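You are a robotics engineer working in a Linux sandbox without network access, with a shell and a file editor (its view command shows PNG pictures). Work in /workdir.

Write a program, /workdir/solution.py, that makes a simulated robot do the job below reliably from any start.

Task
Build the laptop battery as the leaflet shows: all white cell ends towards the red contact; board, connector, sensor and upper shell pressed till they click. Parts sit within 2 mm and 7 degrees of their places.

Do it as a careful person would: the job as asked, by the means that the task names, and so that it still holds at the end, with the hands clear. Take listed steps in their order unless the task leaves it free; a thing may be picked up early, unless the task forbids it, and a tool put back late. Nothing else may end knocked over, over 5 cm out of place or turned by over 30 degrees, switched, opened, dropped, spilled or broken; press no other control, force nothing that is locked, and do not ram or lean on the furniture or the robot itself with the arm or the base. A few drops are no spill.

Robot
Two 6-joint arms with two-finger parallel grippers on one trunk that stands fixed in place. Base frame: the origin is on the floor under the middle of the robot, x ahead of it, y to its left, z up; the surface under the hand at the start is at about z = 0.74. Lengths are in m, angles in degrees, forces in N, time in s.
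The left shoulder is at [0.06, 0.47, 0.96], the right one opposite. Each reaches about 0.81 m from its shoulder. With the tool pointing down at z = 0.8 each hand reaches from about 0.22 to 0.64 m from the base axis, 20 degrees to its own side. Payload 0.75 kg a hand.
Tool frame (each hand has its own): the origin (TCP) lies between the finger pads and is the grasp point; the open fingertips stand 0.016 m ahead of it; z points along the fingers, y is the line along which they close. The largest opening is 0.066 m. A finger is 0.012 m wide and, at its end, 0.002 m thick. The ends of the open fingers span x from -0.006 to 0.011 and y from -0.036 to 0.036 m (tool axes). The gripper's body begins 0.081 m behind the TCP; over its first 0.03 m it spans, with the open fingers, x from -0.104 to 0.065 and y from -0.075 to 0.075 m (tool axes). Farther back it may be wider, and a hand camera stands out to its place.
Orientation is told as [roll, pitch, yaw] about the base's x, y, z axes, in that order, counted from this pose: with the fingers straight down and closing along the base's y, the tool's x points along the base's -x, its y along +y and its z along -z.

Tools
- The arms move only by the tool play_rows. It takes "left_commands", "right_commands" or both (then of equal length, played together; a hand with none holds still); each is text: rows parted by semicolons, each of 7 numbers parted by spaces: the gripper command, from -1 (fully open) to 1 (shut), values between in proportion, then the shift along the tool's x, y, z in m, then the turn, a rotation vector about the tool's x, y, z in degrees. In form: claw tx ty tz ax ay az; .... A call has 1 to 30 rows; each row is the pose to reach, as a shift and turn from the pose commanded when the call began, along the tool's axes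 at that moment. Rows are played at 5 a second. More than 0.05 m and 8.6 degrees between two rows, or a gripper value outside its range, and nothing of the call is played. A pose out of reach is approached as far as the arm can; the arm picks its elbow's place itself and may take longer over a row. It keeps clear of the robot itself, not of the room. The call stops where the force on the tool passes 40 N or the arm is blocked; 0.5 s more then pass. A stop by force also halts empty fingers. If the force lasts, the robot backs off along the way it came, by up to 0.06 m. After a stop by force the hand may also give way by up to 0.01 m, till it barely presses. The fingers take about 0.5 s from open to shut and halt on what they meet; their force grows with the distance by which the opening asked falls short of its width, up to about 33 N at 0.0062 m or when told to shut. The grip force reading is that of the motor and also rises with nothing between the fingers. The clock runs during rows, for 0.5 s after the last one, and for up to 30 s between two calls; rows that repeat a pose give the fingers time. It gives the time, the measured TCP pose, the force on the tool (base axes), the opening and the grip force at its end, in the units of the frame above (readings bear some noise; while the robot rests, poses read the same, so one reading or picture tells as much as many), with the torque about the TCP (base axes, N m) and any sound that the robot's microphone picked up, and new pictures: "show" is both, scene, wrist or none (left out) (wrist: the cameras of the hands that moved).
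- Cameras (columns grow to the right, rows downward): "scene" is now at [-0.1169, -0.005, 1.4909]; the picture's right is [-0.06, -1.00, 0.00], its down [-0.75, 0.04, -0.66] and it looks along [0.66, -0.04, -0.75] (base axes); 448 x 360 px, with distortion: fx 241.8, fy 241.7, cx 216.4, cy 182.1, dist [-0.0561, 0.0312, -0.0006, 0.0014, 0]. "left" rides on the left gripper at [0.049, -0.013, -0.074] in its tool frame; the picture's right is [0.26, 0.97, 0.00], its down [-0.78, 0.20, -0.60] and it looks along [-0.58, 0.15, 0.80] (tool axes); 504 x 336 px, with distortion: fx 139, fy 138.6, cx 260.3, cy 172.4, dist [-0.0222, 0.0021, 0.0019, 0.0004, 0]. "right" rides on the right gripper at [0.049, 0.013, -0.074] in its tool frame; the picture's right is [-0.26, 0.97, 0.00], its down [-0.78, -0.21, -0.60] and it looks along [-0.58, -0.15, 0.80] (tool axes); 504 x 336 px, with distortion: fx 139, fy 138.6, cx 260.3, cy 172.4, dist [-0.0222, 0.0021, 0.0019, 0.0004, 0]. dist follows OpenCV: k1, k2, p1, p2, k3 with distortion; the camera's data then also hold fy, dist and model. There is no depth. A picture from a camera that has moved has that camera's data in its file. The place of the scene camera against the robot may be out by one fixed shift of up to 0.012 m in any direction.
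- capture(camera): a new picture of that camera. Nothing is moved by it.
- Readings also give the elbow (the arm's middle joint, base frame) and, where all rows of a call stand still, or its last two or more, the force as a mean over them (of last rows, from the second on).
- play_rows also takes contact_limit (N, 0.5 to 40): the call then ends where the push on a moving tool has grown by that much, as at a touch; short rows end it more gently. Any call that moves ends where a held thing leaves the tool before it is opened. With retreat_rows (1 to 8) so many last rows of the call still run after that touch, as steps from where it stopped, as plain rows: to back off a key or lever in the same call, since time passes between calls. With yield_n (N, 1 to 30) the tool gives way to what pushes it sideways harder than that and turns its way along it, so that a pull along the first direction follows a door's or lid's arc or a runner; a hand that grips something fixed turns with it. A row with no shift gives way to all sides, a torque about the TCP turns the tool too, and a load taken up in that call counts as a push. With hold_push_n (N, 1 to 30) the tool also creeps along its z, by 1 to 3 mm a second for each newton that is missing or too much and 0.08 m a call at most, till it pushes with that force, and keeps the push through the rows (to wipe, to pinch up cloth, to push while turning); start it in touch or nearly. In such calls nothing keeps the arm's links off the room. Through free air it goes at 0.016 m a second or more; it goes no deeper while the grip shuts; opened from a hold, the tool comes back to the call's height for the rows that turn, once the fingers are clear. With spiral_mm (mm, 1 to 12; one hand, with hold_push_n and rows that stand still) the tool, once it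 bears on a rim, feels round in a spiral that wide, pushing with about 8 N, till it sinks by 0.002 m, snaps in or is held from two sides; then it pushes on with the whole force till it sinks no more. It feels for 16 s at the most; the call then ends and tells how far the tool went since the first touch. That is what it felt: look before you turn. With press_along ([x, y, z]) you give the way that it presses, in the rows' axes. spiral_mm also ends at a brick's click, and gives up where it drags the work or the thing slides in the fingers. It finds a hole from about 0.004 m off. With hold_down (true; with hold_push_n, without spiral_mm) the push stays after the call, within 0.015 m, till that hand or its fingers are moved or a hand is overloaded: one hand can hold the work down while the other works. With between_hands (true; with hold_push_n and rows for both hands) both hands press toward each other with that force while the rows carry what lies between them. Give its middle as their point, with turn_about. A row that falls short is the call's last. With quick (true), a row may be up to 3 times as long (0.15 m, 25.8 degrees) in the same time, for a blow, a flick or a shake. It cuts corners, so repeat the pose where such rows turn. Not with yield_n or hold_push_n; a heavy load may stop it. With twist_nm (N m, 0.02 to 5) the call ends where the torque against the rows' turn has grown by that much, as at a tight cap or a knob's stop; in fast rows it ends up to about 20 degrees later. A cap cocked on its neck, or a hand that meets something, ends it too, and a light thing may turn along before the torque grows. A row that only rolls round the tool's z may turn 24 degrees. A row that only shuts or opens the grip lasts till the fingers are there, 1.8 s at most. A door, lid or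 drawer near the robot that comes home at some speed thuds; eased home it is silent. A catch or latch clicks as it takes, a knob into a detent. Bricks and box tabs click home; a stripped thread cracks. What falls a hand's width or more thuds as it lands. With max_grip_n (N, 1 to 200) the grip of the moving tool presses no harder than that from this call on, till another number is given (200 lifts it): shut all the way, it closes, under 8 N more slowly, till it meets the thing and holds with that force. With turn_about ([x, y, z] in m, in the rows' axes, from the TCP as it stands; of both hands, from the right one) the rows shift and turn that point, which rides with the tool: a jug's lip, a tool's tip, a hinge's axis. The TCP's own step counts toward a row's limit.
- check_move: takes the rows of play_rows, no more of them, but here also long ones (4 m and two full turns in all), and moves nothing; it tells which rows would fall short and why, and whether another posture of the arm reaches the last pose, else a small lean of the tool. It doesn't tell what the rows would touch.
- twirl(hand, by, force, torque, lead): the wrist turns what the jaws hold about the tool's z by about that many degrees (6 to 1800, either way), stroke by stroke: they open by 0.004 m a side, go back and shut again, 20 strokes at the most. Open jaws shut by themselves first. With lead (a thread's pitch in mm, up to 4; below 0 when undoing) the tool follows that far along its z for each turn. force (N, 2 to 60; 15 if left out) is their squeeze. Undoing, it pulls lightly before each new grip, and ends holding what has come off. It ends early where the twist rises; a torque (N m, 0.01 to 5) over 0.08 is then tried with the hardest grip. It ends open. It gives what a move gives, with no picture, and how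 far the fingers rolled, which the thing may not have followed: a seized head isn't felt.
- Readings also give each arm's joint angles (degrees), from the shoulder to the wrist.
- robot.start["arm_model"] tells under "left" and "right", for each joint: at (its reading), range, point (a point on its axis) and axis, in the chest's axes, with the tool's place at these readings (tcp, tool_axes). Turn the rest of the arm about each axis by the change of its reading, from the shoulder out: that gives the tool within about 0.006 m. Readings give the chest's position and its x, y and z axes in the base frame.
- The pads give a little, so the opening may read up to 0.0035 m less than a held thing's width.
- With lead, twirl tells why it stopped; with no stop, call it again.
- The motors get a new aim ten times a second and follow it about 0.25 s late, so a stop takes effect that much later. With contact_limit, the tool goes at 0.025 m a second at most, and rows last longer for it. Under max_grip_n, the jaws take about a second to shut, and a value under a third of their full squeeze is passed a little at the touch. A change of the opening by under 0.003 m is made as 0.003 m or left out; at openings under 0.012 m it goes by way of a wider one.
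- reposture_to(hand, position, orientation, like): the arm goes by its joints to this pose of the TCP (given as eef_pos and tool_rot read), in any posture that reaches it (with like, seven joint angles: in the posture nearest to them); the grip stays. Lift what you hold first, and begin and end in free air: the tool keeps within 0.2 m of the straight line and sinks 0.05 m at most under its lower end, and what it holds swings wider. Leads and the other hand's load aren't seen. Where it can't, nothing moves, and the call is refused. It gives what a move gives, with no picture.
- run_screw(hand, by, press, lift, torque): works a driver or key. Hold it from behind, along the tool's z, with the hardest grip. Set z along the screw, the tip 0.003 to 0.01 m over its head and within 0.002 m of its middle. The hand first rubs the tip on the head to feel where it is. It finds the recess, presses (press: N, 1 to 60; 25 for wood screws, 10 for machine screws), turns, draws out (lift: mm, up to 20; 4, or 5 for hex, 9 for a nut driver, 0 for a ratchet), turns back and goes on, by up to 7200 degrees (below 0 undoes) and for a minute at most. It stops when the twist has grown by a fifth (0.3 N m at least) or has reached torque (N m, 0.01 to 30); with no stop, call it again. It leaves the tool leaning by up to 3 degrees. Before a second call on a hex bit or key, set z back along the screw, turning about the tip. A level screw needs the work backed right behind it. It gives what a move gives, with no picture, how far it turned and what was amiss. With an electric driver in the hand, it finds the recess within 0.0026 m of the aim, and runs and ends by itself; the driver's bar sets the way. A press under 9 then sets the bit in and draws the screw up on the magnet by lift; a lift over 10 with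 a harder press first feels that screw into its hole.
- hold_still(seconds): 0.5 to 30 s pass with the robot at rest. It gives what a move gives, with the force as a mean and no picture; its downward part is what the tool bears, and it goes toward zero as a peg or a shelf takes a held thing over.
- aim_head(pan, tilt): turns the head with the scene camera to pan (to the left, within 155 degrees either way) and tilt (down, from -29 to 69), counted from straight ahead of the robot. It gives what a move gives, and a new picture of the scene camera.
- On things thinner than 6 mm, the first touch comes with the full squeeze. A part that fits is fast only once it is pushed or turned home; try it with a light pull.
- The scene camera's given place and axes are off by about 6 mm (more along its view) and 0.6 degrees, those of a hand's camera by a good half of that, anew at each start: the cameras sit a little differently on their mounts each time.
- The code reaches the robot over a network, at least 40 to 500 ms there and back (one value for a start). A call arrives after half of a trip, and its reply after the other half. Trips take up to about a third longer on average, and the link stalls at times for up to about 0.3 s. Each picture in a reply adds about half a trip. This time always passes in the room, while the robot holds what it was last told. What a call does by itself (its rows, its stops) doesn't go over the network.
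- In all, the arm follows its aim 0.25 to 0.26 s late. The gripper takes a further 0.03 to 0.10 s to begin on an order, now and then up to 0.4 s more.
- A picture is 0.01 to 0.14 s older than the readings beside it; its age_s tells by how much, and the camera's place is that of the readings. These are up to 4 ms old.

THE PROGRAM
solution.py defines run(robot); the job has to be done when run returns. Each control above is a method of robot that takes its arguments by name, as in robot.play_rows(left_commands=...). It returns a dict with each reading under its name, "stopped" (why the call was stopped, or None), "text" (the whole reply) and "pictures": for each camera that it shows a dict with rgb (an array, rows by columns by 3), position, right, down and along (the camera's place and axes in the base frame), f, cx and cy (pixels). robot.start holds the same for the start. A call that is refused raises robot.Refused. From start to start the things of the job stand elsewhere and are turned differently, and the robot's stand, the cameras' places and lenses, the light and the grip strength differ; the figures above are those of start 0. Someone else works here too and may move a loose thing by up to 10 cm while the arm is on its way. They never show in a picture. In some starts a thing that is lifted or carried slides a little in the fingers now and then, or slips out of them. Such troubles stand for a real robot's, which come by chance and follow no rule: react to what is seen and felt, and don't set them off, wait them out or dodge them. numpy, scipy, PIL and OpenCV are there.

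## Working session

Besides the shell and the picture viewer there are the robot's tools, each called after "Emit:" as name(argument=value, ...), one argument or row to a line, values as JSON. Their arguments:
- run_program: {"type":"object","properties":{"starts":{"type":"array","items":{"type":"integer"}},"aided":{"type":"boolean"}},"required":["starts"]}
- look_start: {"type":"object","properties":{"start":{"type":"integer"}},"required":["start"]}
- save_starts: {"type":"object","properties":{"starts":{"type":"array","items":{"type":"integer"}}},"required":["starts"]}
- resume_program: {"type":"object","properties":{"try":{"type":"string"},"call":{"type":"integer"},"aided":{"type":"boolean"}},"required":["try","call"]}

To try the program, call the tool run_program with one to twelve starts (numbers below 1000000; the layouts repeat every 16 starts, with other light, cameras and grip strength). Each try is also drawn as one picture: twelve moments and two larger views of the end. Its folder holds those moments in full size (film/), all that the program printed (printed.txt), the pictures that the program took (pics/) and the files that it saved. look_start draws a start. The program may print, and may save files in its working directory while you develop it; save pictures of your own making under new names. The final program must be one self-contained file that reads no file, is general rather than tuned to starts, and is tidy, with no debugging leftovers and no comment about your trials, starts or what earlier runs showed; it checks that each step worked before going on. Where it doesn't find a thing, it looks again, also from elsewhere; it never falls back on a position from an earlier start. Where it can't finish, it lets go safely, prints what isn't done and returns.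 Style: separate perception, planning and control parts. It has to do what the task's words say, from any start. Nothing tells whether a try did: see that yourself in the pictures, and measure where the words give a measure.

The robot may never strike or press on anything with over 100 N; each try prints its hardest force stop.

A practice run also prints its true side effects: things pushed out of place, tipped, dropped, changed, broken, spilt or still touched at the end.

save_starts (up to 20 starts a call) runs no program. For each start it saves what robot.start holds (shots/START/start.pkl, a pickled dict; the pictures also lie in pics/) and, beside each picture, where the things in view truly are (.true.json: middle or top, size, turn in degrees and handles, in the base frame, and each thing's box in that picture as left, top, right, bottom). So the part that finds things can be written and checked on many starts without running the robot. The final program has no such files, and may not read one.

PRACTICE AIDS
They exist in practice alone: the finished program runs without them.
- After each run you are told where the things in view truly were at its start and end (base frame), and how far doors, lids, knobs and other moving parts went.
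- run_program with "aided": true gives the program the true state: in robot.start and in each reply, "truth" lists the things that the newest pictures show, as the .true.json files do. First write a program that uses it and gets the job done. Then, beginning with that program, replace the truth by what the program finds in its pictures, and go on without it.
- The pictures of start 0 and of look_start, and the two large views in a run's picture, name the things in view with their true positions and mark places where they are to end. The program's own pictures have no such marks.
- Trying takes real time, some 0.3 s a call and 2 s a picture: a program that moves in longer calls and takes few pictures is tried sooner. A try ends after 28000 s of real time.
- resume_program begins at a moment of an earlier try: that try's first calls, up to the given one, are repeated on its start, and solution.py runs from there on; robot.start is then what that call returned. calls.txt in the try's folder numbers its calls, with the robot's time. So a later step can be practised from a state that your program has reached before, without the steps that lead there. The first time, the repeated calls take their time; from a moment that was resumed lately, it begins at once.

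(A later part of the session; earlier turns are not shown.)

```bash
cd /workdir && wc -l src/*.py && cat src/i_fit.py
```

```text
   177 src/a_geom.py
   172 src/b_models.py
   272 src/c_fit.py
   238 src/d_detect.py
   247 src/d_find.py
   144 src/e_kin.py
   425 src/f_plan.py
   134 src/g_arm.py
   234 src/h_handle.py
   187 src/i_fit.py
   115 src/j_job.py
  2345 total
# ======================================================================================
# Control: putting parts into the lower shell
# ======================================================================================

class Fitter(Handler):
    """The joints are too soft and sticky to hit a slot exactly. So one corner of a part goes in
    first, with room to spare, and is then pushed against the slot's end, which guides the rest."""

    SPARE = 2.5

    def check(self, part, view, carried=False):
        """See how the hand stands to the shell, and the part to the hand."""
        self.bench.register(view)
        self.watch(part, view, self.SLIPPED * (1 if carried else part.kind.plain))

    def put_in(self, part, place):
        arm, kind = part.holder, part.kind
        self.rig.make_way(arm)
        _, spin, entry = self.planner.entry(part, place)
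        part.reframe(spin)
        planned = part.in_hand
        if kind is LID:
            return self.put_on(part, place)

        def tool(*where, **how):
            return entry.pose(*where, **how) @ inv(part.in_hand)

        self.check(part, self.rig.travel(arm, tool(kind.mouth + 20, 1, self.SPARE), show=True), True)
        if np.greater(distance(planned, part.in_hand), (3, 8)).any():
            return
        part.twins, part.evidence, clicks = part.twins[:1], part.evidence[:1], arm.clicks
        for across in 0, 0, 0.6, -0.6, 0, 1.2, -1.2, 0, 0.6, -0.6:
            if self.lead_toe(part, entry, tool, across) and self.lower_heel(part, entry, tool):
                if kind is CELL or self.work_down(part, entry, tool):
                    break
            if arm.clicks > clicks:
                break
            arm.relax()
        else:
            self.planner.tried.append(arm.tool)
            raise Trouble("the %s does not find its slot" % kind.name)
        if kind.clicks and arm.clicks == clicks:
            self.press(arm, -self.bench.shell[:3, 0])
        view = self.let_go(part)
        part.lying, part.clicked = self.bench.seat(place) @ shift(0, 0, 1), kind.clicks and arm.clicks > clicks
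        self.review(part, place, view)

    def lead_toe(self, part, entry, tool, across):
        """Dip the toe, and tell whether it has gone into the slot."""
        arm, top, deep = part.holder, max(part.kind.mouth, RIM - FLOOR), part.kind.mouth - entry.rise
        self.check(part, arm.move(tool(top + 5, 1, self.SPARE, across), 4, show=True))
        tolerance = 1.2 - 0.6 * np.abs(entry.aside)
        arm.settle(tool(top + 3, 1, self.SPARE, across), tolerance, part.in_hand @ entry.toe)
        note("hover", entry.state(part.pose))  #dev
        arm.move(tool(deep - 0.7, 1, self.SPARE, across), 2.5, free=False)
        note("dip", entry.state(part.pose), "wanted %.1f" % deep)  #dev
        return entry.state(part.pose).toe < (deep + top) / 2

    def lower_heel(self, part, entry, tool):
        """Push the toe against the slot's end and let the heel down; tell whether it has gone in."""
        arm, deep = part.holder, part.kind.mouth - entry.rise
        for force in 0.8, 1.6, 2.6:
            arm.bear(tool(deep + 0.2, 1), force * entry.ahead, 3)
            note("slide", entry.state(part.pose))  #dev
            if entry.state(part.pose).back < -4:
                return False
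            if entry.state(part.pose).back > 1.2 and force < 2.5:
                continue
            arm.bear(tool(deep - 1, 0.6), force * entry.ahead - (force - 0.3) * Z)
            note("heel", entry.state(part.pose))  #dev
            if entry.state(part.pose).heel < part.kind.mouth - 1.2:
                arm.bear(tool(entry.last), 0.4 * entry.ahead, 3)
                note("level", entry.state(part.pose))  #dev
                return True
        return False

    def work_down(self, part, entry, tool):
        """Rock a part under a light push till it is down, and tell whether it is."""
        arm, height, clicks = part.holder, np.inf, part.holder.clicks
        for amount in 0, 1, 1.8, 2.5:
            for along, across in ((1, 1), (-1, -1), (1, -1), (-1, 1)) if amount else ():
                push = amount * (0.5 * along * entry.ahead + 0.3 * across * entry.aside)
                arm.bear(tool(0, yaw=along * across * amount * 15 / part.kind.half[1]), push - 2.5 * Z, rest=0)
            self.check(part, arm.bear(tool(0), -2.5 * Z, show=True))
            state = entry.state(part.pose)
            note("down", state)  #dev
            before, height = height, max(state.toe, state.heel)
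            if height < (2.2 if part.kind.clicks else 1.2) or before - 0.4 < height < 3.2 or arm.clicks > clicks:
                break
        return height < 3.2

    def press(self, arm, inward, most=26):
        """Press down harder and harder till something clicks. A slight slant keeps the shell from tipping."""
        start, clicks = arm.tool, arm.clicks
        for force in range(6, most + 1, 2):
            arm.bear(start, force * (0.08 * inward - Z), 1)
            note("press", force, "reads %.0f" % arm.force, -arm.miss(start))  #dev
            if arm.clicks > clicks or arm.force > 33 or np.linalg.norm(arm.miss(start)) > 7:
                break
        return arm.clicks > clicks

    def review(self, part, place, view):
        """See whether a part that has been let go sits in its place. A click is proof of that."""
        bench, spread = self.bench, part.kind.plain * np.array([1, 1, 3, 3, 3, 1.5])
        bench.register(view)
        seen = bench.locate(part, [view], spread)
        for goal in () if seen or part.clicked else self.planner.closer_sights(view.arm, part.lying[:3, 3]):
            view = self.rig.travel(view.arm, goal, show=True)
            bench.register(view)
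            seen = seen or bench.locate(part, [view], 2 * spread)
        offset = bench.offset(part, place)
        note("review", part.kind.name, offset.ravel(), part.clicked, seen)  #dev
        if not seen and not part.clicked:
            bench.lose(part)
            raise Trouble("the %s is not in its place" % part.kind.name)
        if part.clicked or not part.kind.clicks and max(np.abs(offset[:, :2]).max(), offset[:, 2].max()) < 3:
            bench.seat_part(part, place)

    def is_started(self, part, place):
        """Whether a loose part is in its slot, but not home."""
        offset = self.bench.offset(part, place)
        return np.abs(offset[:, :2]).max() < 2.5 and offset[:, 2].max() < part.kind.mouth - 1.5

    def press_home(self, part, place):
        """Press with the fingertips on a part that is in its slot."""
        bench, kind = self.bench, part.kind
        heights = bench.offset(part, place)[:, 2]
        along = 0.5 * kind.half[1] * np.clip(heights[1] - heights[0], -1, 1)
        across = heading(part.lying[:3, 1]) - 90

        def point():
            return apply(part.lying, along * Y) + kind.half[2] * Z

        cost, arm, tool = self.planner.touch(part, [point() + 3 * Z], (across, across + 180))
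        if np.isinf(cost):
            raise Trouble("the %s cannot be pressed" % kind.name)
        self.rig.make_way(arm)
        tool, arm.opening = shift(-point() - 3 * Z) @ tool, 36
        view = self.rig.travel(arm, drawn_back(shift(point()) @ tool, 25), show=True)
        bench.register(view)
        bench.locate(part, [view], self.NEAR / 2)
        arm.opening = 0
        self.touch(arm, shift(point()) @ tool)
        part.clicked |= self.press(arm, -bench.shell[:3, 0], 26 if kind.clicks else 8) and kind.clicks
        part.lying = shift((bench.seat(place)[2, 3] - part.lying[2, 3]) / 2 * Z) @ part.lying
        self.review(part, place, self.lift_off(arm))

    def put_on(self, lid, place):
        """Hook a front corner of the upper shell over the lip, draw it up to the lip, and fold it down."""
        arm, seat, planned = lid.holder, self.bench.seat(place), lid.in_hand
        end = 1 if (inv(lid.in_hand) @ TIP)[1, 3] > 0 else -1
        corners = LID.half * [(-1, end, -1), (-1, -end, -1), (1, end, -1), (1, -end, -1)]
        inward = seat[:3, 0] - end * seat[:3, 1]

        def tool(height, out=(0, 0), tilt=0.0, roll=0.0):
            tipped = about(shift(corners[0]), [0, 0, 0, -end * tilt, -roll, 0])
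            return seat @ shift(-out[0], end * out[1], height) @ tipped @ inv(lid.in_hand)

        def state():
            return apply(inv(seat) @ lid.pose, corners) - corners

        self.check(lid, self.rig.travel(arm, tool(26, (65, 0)), show=True), True)
        if np.greater(distance(planned, lid.in_hand), (5, 8)).any():
            return
        arm.move(tool(22), 15)
        arm.settle(tool(20, (0, 0), 0.7, 4), 1.0)
        arm.move(tool(6, (0.5, 0.5), 0.7, 4), 4)
        for out in (1, 1), (1, 1), (2, 2), (0.3, 2), (2, 0.3):
            arm.move(tool(4.5, out, 0.7, 4), 3, free=False)
            arm.settle(tool(4, out, 0.7, 4), 0.8)
            note("lid hover", state().ravel())  #dev
            arm.bear(tool(-1, out, 0.7, 4), -1.0 * Z, 3)
            note("lid corner", state().ravel())  #dev
            arm.bear(tool(0, (0, 0), 0.7, 4), 1.5 * inward - 1.5 * Z, 3)
            note("lid drawn", state().ravel())  #dev
            arm.bear(tool(0, (0, 0), 0, 4), 1.5 * inward - 2 * Z, 2)
            note("lid edge", state().ravel())  #dev
            arm.bear(tool(0), 1.0 * inward - 3 * Z, 4)
            note("lid folded", state().ravel())  #dev
            self.check(lid, arm.bear(tool(0), -4 * Z, show=True))
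            note("lid seen", state().ravel())  #dev
            lid.clicked = self.press(arm, 0 * X)
            note("lid pressed", state().ravel())  #dev
            if lid.clicked:
                break
            arm.relax()
        self.review(lid, place, self.let_go(lid))
```

```bash
cd /workdir && cat src/h_handle.py
```

```text
# ======================================================================================
# Control: looking round, and handling parts
# ======================================================================================

class Rig:
    """Both arms and the bench, with the moves through free air and the looks at the table."""

    def __init__(self, robot):
        self.robot, self.bench = robot, Bench()
        self.arms = [Arm(robot, "left"), Arm(robot, "right")]
        self.planner = Planner(self.bench, self.arms)

    def travel(self, arm, goal, **how):
        return arm.run(self.planner.route(arm, goal), **how)

    @staticmethod
    def parked(arm):
        return pointing([300, 380 * arm.sign, 1000], -30 * arm.sign)

    def park(self, arm):
        if distance(arm.tool, self.parked(arm))[0] > 40:
            self.travel(arm, self.parked(arm))

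    def make_way(self, arm):
        self.park(self.planner.other(arm))

    def scene(self):
        return View(self.robot.capture(camera="scene")["pictures"]["scene"])

    def get_ready(self):
        """Find the lower shell, learn how the hands and their cameras truly sit, and find the parts."""
        bench = self.bench
        for arm in self.arms:
            self.park(arm)
        scene = self.scene()
        score, bench.shell = find_shell(scene)
        for pan in 0, 25, -25:
            if score < 0.6:
                scene = View(self.robot.aim_head(pan=pan, tilt=52)["pictures"]["scene"])
                score, bench.shell = find_shell(scene)
        if score < 0.6:
            raise Trouble("the lower shell is not to be seen")
        scene.rgb *= table_gain(scene, bench.shell)
        views = []
        for arm in self.arms:
            wide = self.look_over(arm)
            arm.gain = np.median([table_gain(view, bench.shell) for view in wide], 0)
            for view in wide:
                view.rgb *= arm.gain
            views += wide + self.calibrate(arm)
            self.park(arm)
        bench.take_stock([view.arm.place(view) for view in views] + [scene], KINDS, True)

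    def look_over(self, arm):
        spots = (320, 400), (480, 400), (470, 170), (320, 90)
        return [self.travel(arm, pointing([x, y * arm.sign, 950]), show=True) for x, y in spots]

    def calibrate(self, arm):
        views = []
        for seed in range(3):
            fresh = []
            for goal, opening in zip(self.planner.sights(arm, seed), (OPEN, OPEN, 36, OPEN, 36)):
                arm.opening = opening
                fresh.append(self.travel(arm, goal, show=True))
            calibrate_camera(arm, fresh[:4])
            views += fresh
            missed = [view for k, view in enumerate(fresh) if not self.bench.register(view, k < 3)]
            if sum(not self.bench.register(view) for view in missed) <= 1:
                note("calibrated", arm.side, arm.calibration.x[:15])  #dev
                return views
        raise Trouble("the %s hand's camera does not make out the lower shell" % arm.side)

    def search(self, kind, everywhere):
        """Look closely where a part was last seen and, if need be, over the whole table."""
        bench, views, spots = self.bench, [], self.bench.last_seen.get(kind, [])[:1]
        for arm in self.arms:
            goals = [goal for spot in spots for goal in self.planner.closer_sights(arm, spot)]
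            if goals or everywhere or not spots:
                self.make_way(arm)
                arm.opening = OPEN
                views += [self.travel(arm, goal, show=True) for goal in goals]
                views += self.look_over(arm) if everywhere or not spots else []
                self.park(arm)
        scene = self.scene()
        scene.rgb *= table_gain(scene, bench.shell)
        bench.take_stock(views + [scene], [kind], False)


class Handler:
    """Picks parts up, passes them on and sets them down. A step ends early, with nothing amiss,
    where a closer look shows that it has to be planned anew."""

    ROUGH, NEAR = np.array([6, 6, 4, 5, 5, 7.0]), np.array([2, 2, 2, 1.5, 1.5, 2])
    SLIPPED = np.array([1.5, 0.3, 1.0, 2, 3.5, 1.2])

    def __init__(self, rig):
        self.rig, self.bench, self.planner = rig, rig.bench, rig.planner

    def watch(self, part, view, spread=SLIPPED):
        """See that a part is still in the hand, and how."""
        if part.dropped:
            raise Trouble("the %s has slipped out" % part.kind.name)
        self.bench.locate_held(part, view, spread)

    def sight(self, part, views, spread):
        if not self.bench.locate(part, views, spread):
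            self.bench.lose(part)
            raise Trouble("the %s is not where it was seen" % part.kind.name)

    def close_on(self, part, grasp):
        """The last of the way to a part, and the grip."""
        arm, goal = grasp.arm, part.lying @ grasp.tool
        part.tries, part.shaky = part.tries + 1, True
        arm.settle(drawn_back(goal, 11), 1.0)
        arm.move(goal, 5, free=False)
        arm.settle(goal, 1.2, tries=2)
        note("at the grasp", arm.side, arm.miss(goal))  #dev
        if np.linalg.norm(arm.miss(goal)) > 4.5:
            raise Trouble("the fingers do not get to the %s" % part.kind.name)
        arm.grip(0, 5)
        note("gap %.1f of %.1f" % (arm.gap, grasp.width))  #dev
        if not max(0.45 * grasp.width, grasp.width - 4) < arm.gap < grasp.width + 0.5:
            raise Trouble("the fingers have not got the %s" % part.kind.name)
        part.grasped(arm, grasp.width)

    def pick(self, part, grasp):
        arm, planned = grasp.arm, part.lying
        if part.tries > 3:
            self.bench.lose(part)
            raise Trouble("the %s cannot be picked up" % part.kind.name)
        part.tries += 1
        self.planner.tried.append(planned @ grasp.tool)
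        self.rig.make_way(arm)
        arm.opening = max(spread_for(grasp.width), 30)
        views = [self.rig.travel(arm, drawn_back(planned @ grasp.tool, 45), show=True)]
        self.sight(part, views, self.ROUGH)
        tips = apply(part.lying @ grasp.tool, finger_cloud(arm.opening))
        for other in self.bench.parts:
            if other is not part and other.place is None and clearance(tips, [(other.kind.solid, other.lying)]) < 8:
                self.bench.locate(other, views, self.ROUGH / 2)
        if distance(planned, part.lying)[1] > 25 or np.isinf(
                self.planner.stand_cost(arm, part.lying @ grasp.tool[None], spread_for(grasp.width), part, 0.3)[0]):
            return self.planner.tried.pop()
        arm.opening, planned = spread_for(grasp.width), part.lying
        views.append(arm.move(drawn_back(planned @ grasp.tool, 15), 15, show=True))
        self.sight(part, views, self.NEAR)
        if distance(planned, part.lying)[1] > 25:
            return self.planner.tried.pop()
        self.close_on(part, grasp)
        self.planner.tried.pop()
        self.watch(part, arm.move(shift(0, 0, 24) @ arm.tool, 8, show=True))

    def hand_over(self, part, giving, taking):
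        giver, taker, planned = giving.arm, taking.arm, part.in_hand
        self.rig.park(taker)
        self.watch(part, self.rig.travel(giver, self.planner.meeting(giving, taking) @ giving.tool, show=True))
        if np.greater(distance(planned, part.in_hand), (3, 8)).any():
            return
        part.lying, taker.opening = part.pose, max(spread_for(taking.width), 30)
        self.rig.travel(taker, drawn_back(part.lying @ taking.tool, 70))
        views = []
        for way, spread in (38, [4, 4, 4, 2, 2, 2]), (13, [2, 2, 2, 1.5, 1.5, 1.5]):
            views.append(taker.move(drawn_back(part.lying @ taking.tool, way), 15, show=True))
            self.bench.locate_offered(part, views, spread)
            if distance(planned, part.in_hand)[1] > 45:
                return taker.move(drawn_back(taker.tool, 60))
            taker.opening = spread_for(taking.width)
        part.regrasps += 1
        self.close_on(part, taking)
        giver.grip(spread_for(giving.width))
        giver.move(drawn_back(giver.tool, 55), 12)
        self.rig.park(giver)
        self.watch(part, taker.grip(0, 0, show=True))

    def let_go(self, part):
        """Open the fingers, draw them off and see where the part stays."""
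        arm = part.holder
        arm.relax()
        part.released()
        arm.grip(loosened(part.kind, part.width))
        arm.move(drawn_back(arm.tool, 12), 4, free=False)
        arm.opening = max(arm.opening, 30)
        return arm.move(drawn_back(arm.tool, 16), 8, show=True)

    def set_down(self, part, taking=None):
        arm = part.holder
        spot = self.planner.stopover(part, Grasp(arm, inv(part.in_hand), part.width), taking)[1]
        if spot is None:
            raise Trouble("there is no room for the %s" % part.kind.name)
        self.rig.make_way(arm)
        self.watch(part, self.rig.travel(arm, shift(0, 0, 22) @ spot @ inv(part.in_hand), show=True))
        spot = min((spot @ twin for twin in part.kind.twins), key=lambda T: distance(T, part.pose)[1])
        arm.move(shift(0, 0, 4) @ spot @ inv(part.in_hand), 8)
        arm.bear(spot @ inv(part.in_hand), -2.5 * Z, 4)
        part.regrasps += 1
        self.sight(part, [self.let_go(part)], self.NEAR)

    def touch(self, arm, tool):
        """Bring shut fingertips down on something, and give the pose in which they bear on it."""
        arm.settle(shift(0, 0, 7) @ tool, 1.0)
        for depth in 1.5, 4, 7:
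            arm.move(shift(0, 0, -depth) @ tool, 3, free=False)
            if arm.miss(shift(0, 0, -depth) @ tool)[2] < -1.2:
                break
        return arm.tool

    def lift_off(self, arm):
        arm.relax()
        arm.move(shift(0, 0, 14) @ arm.tool, 5, free=False)
        arm.opening = 36
        return arm.move(drawn_back(arm.tool, 20), 10, show=True)

    def pull_nearer(self, part):
        """Hook the fingertips behind a part that is too far away to be gripped, and draw it nearer."""
        plan = self.planner.pull(part)
        if not plan:
            self.bench.lose(part)
            raise Trouble("the %s is out of reach" % part.kind.name)
        arm, tool, way, moved = plan
        note("pull", arm.side, tool[:3, 3], tool[:3, 2], way)  #dev
        self.rig.make_way(arm)
        planned, arm.opening = part.lying, 36
        self.sight(part, [self.rig.travel(arm, drawn_back(shift(0, 0, 12) @ tool, 35), show=True)], self.ROUGH)
        if np.greater(distance(planned, part.lying), (8, 10)).any():
            return
        tool, arm.opening = part.lying @ inv(planned) @ tool, 0
        arm.move(shift(0, 0, 12) @ tool, 12)
        arm.settle(shift(0, 0, 9) @ tool, 1.5)
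        arm.move(shift(0, 0, -3) @ tool, 3, free=False)
        arm.bear(shift(way - 4 * Z) @ tool, unit(way) - 0.5 * Z, 18)
        note("pulled", arm.miss(shift(way) @ tool))  #dev
        part.lying = moved
        arm.move(shift(-4 * unit(way)) @ arm.tool, 2, free=False)
        self.sight(part, [self.lift_off(arm)], 1.5 * self.ROUGH)
```

```bash
cd /workdir && cat src/g_arm.py src/j_job.py
```

```text
# ======================================================================================
# Control of one arm
# ======================================================================================

class Trouble(Exception):
    """A step did not go as planned."""


class Arm:
    """Moves one arm so that its tool truly gets where it is wanted, and takes its pictures."""

    def __init__(self, robot, side):
        self.robot, self.side, self.sign = robot, side, 1 if side == "left" else -1
        shoulder = np.add(robot.start["chest position"], robot.start["arm_model"][side]["point"][1])
        self.chain = Chain(1000 * shoulder)
        self.calibration, self.lag = Calibration(self.chain), Lag()
        self.way, self.opening, self.command = np.zeros(6), OPEN, None
        self.gain, self.clicks, self.mishaps = 1.0, 0, []
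        self.read(robot.start)
        self.mount = inv(self.told) @ View(robot.start["pictures"][side]).told

    def read(self, reply):
        turned = Rotation.from_euler("xyz", reply[self.side + "_tool_rot"], degrees=True).as_matrix()
        self.told = pose(turned, 1000 * np.array(reply[self.side + "_eef_pos"])) @ DOWN
        self.q = self.chain.inverse(self.told)
        self.gap = 1000 * reply[self.side + "_finger_gap"]
        self.force = np.linalg.norm(reply[self.side + "_wrist_force"])
        self.calibration.move_to(self.q)
        self.clicks += bool(re.search("heard.*(snap|click)", reply["text"]))
        self.reply = reply

    @property
    def tool(self):
        return self.calibration.tool(self.q)

    def solids(self):
        return fingers(self.tool, self.gap) + [(BODY, self.tool)]

    def anchor(self):
        """Rows count from the commanded pose, which is known only after a move to a given pose."""
        for _ in range(4):
            command = self.chain.forward(self.chain.limited(self.q + self.lag.expected(self.q, np.zeros(6))))
            angles = Rotation.from_matrix((command @ DOWN)[:3, :3]).as_euler("xyz", degrees=True)
            try:
                self.read(self.robot.reposture_to(hand=self.side, position=command[:3, 3] / 1000, orientation=angles,
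                                                  like=self.reply[self.side + "_joint angles"]))
                self.command, self.way = command, np.zeros(6)
                return
            except self.robot.Refused:
                note("ANCHOR REFUSED")  #dev
                self.play([shift((10, 0, 12) @ self.told[:3, :3])])
        raise Trouble("the %s arm cannot get free" % self.side)

    def play(self, steps, **extra):
        rows = ";".join("%.4f %.6f %.6f %.6f %.4f %.4f %.4f" % (1 - 2 * self.opening / OPEN, *v[:3] / 1000, *v[3:])
                        for v in map(to_vector, steps))
        try:
            self.read(self.robot.play_rows(**{self.side + "_commands": rows}, **extra))
        except self.robot.Refused as refusal:
            raise Trouble("a move of the %s arm was refused: %s" % (self.side, refusal))

    def commands(self, postures):
        """Commanded poses, near enough to each other, that make up for sag and friction."""
        poses, last = [self.command], self.q
        for q in postures:
            self.way = np.where(abs(q - last) > 0.04, np.sign(q - last), self.way)
            goal = self.chain.limited(q + self.lag.expected(q, self.way))
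            poses += between(poses[-1], self.chain.forward(goal), 48, 8.4)
            last = q
        return poses[1:]

    def run(self, postures, rest=1, free=True, show=False):
        """Pass through joint postures. In free air, the rest of the lag is learnt."""
        if self.command is None:
            self.anchor()
        start, poses = self.q, self.commands(postures)
        poses += [poses[-1] if poses else self.command] * (rest + show)
        while poses:
            now, poses = poses[:20], poses[20:]
            self.play(inv(self.command) @ now, **{"show": "wrist"} if show and not poses else {})
            self.command = now[-1]
            trace_call(self, free)  #dev
            if self.reply["stopped"] or "out of reach" in self.reply["text"]:
                self.command, free = None, False
                if self.reply["stopped"] or poses or distance(self.told, now[-1])[0] > 25:
                    self.mishaps.append(self.tool)
                    raise Trouble("the %s arm was stopped" % self.side)
        if free and len(postures):
            self.lag.learn(self.q, self.way, self.chain.inverse(self.command) - self.q, abs(self.q - start).max())
        return self.view() if show else None

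    def view(self):
        picture = self.reply["pictures"].get(self.side) or self.robot.capture(camera=self.side)["pictures"][self.side]
        view = View(picture, self.gain)
        view.arm, view.q, view.gap = self, self.q, self.gap
        trace_view(view)  #dev
        return self.place(view)

    def place(self, view):
        """Give one of this arm's pictures its pose, by what is now known of the arm."""
        self.calibration.move_to(view.q)
        view.tool = self.calibration.tool(view.q)
        view.pose = view.tool @ self.mount
        return view

    def move(self, goal, step=30.0, **how):
        return self.run(self.calibration.posture(np.array(between(self.tool, goal, step))), **how)

    def bear(self, goal, force, rows=2, **how):
        """Aim for a pose and, as far as something is in the way, push on it with a force."""
        q = self.calibration.posture(goal)
        start = self.q if self.command is None else self.chain.inverse(self.command) - self.lag.expected(self.q, self.way)
        end = q + self.chain.give(q, force)
        return self.run(start + np.linspace(0, 1, rows + 1)[1:, None] * (end - start), free=False, **how)

    def relax(self):
        """Stay in place and push on nothing."""
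        self.way = np.zeros(6)
        self.run([self.q], free=False)

    def miss(self, goal, point=TIP):
        """From where a point of the tool is to where it would be at the goal."""
        return (goal @ point)[:3, 3] - (self.tool @ point)[:3, 3]

    def settle(self, goal, tolerance=0.8, point=TIP, tries=4):
        """The joints stick and slip, so a pose is approached again until it is met."""
        for _ in range(tries):
            if np.linalg.norm(self.miss(goal, point) / tolerance) < 1:
                return
            self.move(goal)

    def grip(self, opening, rest=3, show=False):
        self.opening = opening
        return self.run([], rest, show=show)
# ======================================================================================
# The job
# ======================================================================================

class Job:
    """Takes the steps of the leaflet in their order, each till its part is seen in place."""

    MOVES, SEARCHES, DEAR = 24, 4, 12.0

    def __init__(self, robot):
        self.rig = Rig(robot)
        self.bench, self.planner, self.hands = self.rig.bench, self.rig.planner, Fitter(self.rig)
        self.steps = [(kind, place) for kind in KINDS for place in kind.places]

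    def done(self, place):
        return any(part.place is place for part in self.bench.parts)

    def loose(self, kind):
        return [part for part in self.bench.parts if part.kind is kind and part.place is None]

    def fill(self, kind, place):
        searches = pulls = presses = 0
        for _ in range(self.MOVES):
            trace_move(self)  #dev
            try:
                parts = self.loose(kind)
                held = [part for part in parts if part.holder]
                started = [part for part in parts if not part.holder and self.hands.is_started(part, place)]
                if not parts:
                    searches += 1
                    if searches > self.SEARCHES:
                        return
                    self.rig.search(kind, searches > 1)
                elif started and presses < 3:
                    presses += 1
                    self.hands.press_home(started[0], place)
                elif started and self.bench.offset(started[0], place)[:, 2].max() < 3:
                    print("The %s sits in its place, but no click was heard." % kind.name)
                    self.bench.seat_part(started[0], place)
                else:
                    near = [part for part in parts if np.abs(self.bench.offset(part, place)).max() < 40]
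                    plans = [(*self.planner.holds(part, place), part) for part in held or near or parts]
                    cost, series, part = min(plans, key=lambda plan: plan[0])
                    note("plan", kind.name, "%.1f" % cost, series and [(g.arm.side, g.in_air) for g in series], part.pose[:3, 3])  #dev
                    if not held and (series is None or cost > self.DEAR and pulls < 2 and kind is not CELL):
                        pulls += 1
                        self.hands.pull_nearer(part)
                    else:
                        self.advance(part, place, series)
            except Trouble as trouble:
                note("TROUBLE", trouble)  #dev
                self.recover()
            if self.done(place):
                return

    def advance(self, part, place, series):
        if not part.holder:
            self.hands.pick(part, series[0])
        elif series is None:
            self.hands.set_down(part)
        elif len(series) == 1:
            self.hands.put_in(part, place)
        elif series[1].in_air:
            self.hands.hand_over(part, *series[:2])
        else:
            self.hands.set_down(part, series[1])

    def recover(self):
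        """After trouble: notice what has been dropped, and get the hands clear of things, empty ones first."""
        for part in [part for part in self.bench.parts if part.holder and part.dropped]:
            self.bench.lose(part)
        holders = [part.holder for part in self.bench.parts]
        for arm in sorted(self.rig.arms, key=lambda arm: arm in holders):
            try:
                if arm in holders:
                    arm.move(shift(0, 0, 20) @ arm.tool, 5, free=False)
                elif distance(arm.tool, self.rig.parked(arm))[0] > 40:
                    arm.grip(min(arm.gap + 8, OPEN) if arm.gap > 0.5 and arm.opening == 0 else arm.opening)
                    arm.move(drawn_back(arm.tool, 40), 8, free=False)
            except Trouble:
                pass

    def work(self):
        self.rig.get_ready()
        for kind, place in self.steps:
            trace_step(self, kind, place)  #dev
            self.fill(kind, place)
            if not self.done(place):
                note("GAVE UP", kind.name); self.clear_away(); continue  #dev
                raise Trouble("the %s could not be fitted" % kind.name)

    def clear_away(self):
        """Set down what is still held, and take the hands away."""
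        for _ in range(3):
            try:
                for part in [part for part in self.bench.parts if part.holder]:
                    self.hands.set_down(part)
                for arm in self.rig.arms:
                    self.rig.park(arm)
                return
            except Trouble:
                self.recover()


def run(robot):
    job = Job(robot)
    trace_start(job)  #dev
    try:
        job.work()
    except Trouble as trouble:
        print("Stopped: %s." % trouble)
    job.clear_away()
    left = [kind.name for kind, place in job.steps if not job.done(place)]
    print("Not done: %s." % ", ".join(left) if left else "The battery is built.")
    trace_end()  #dev
```

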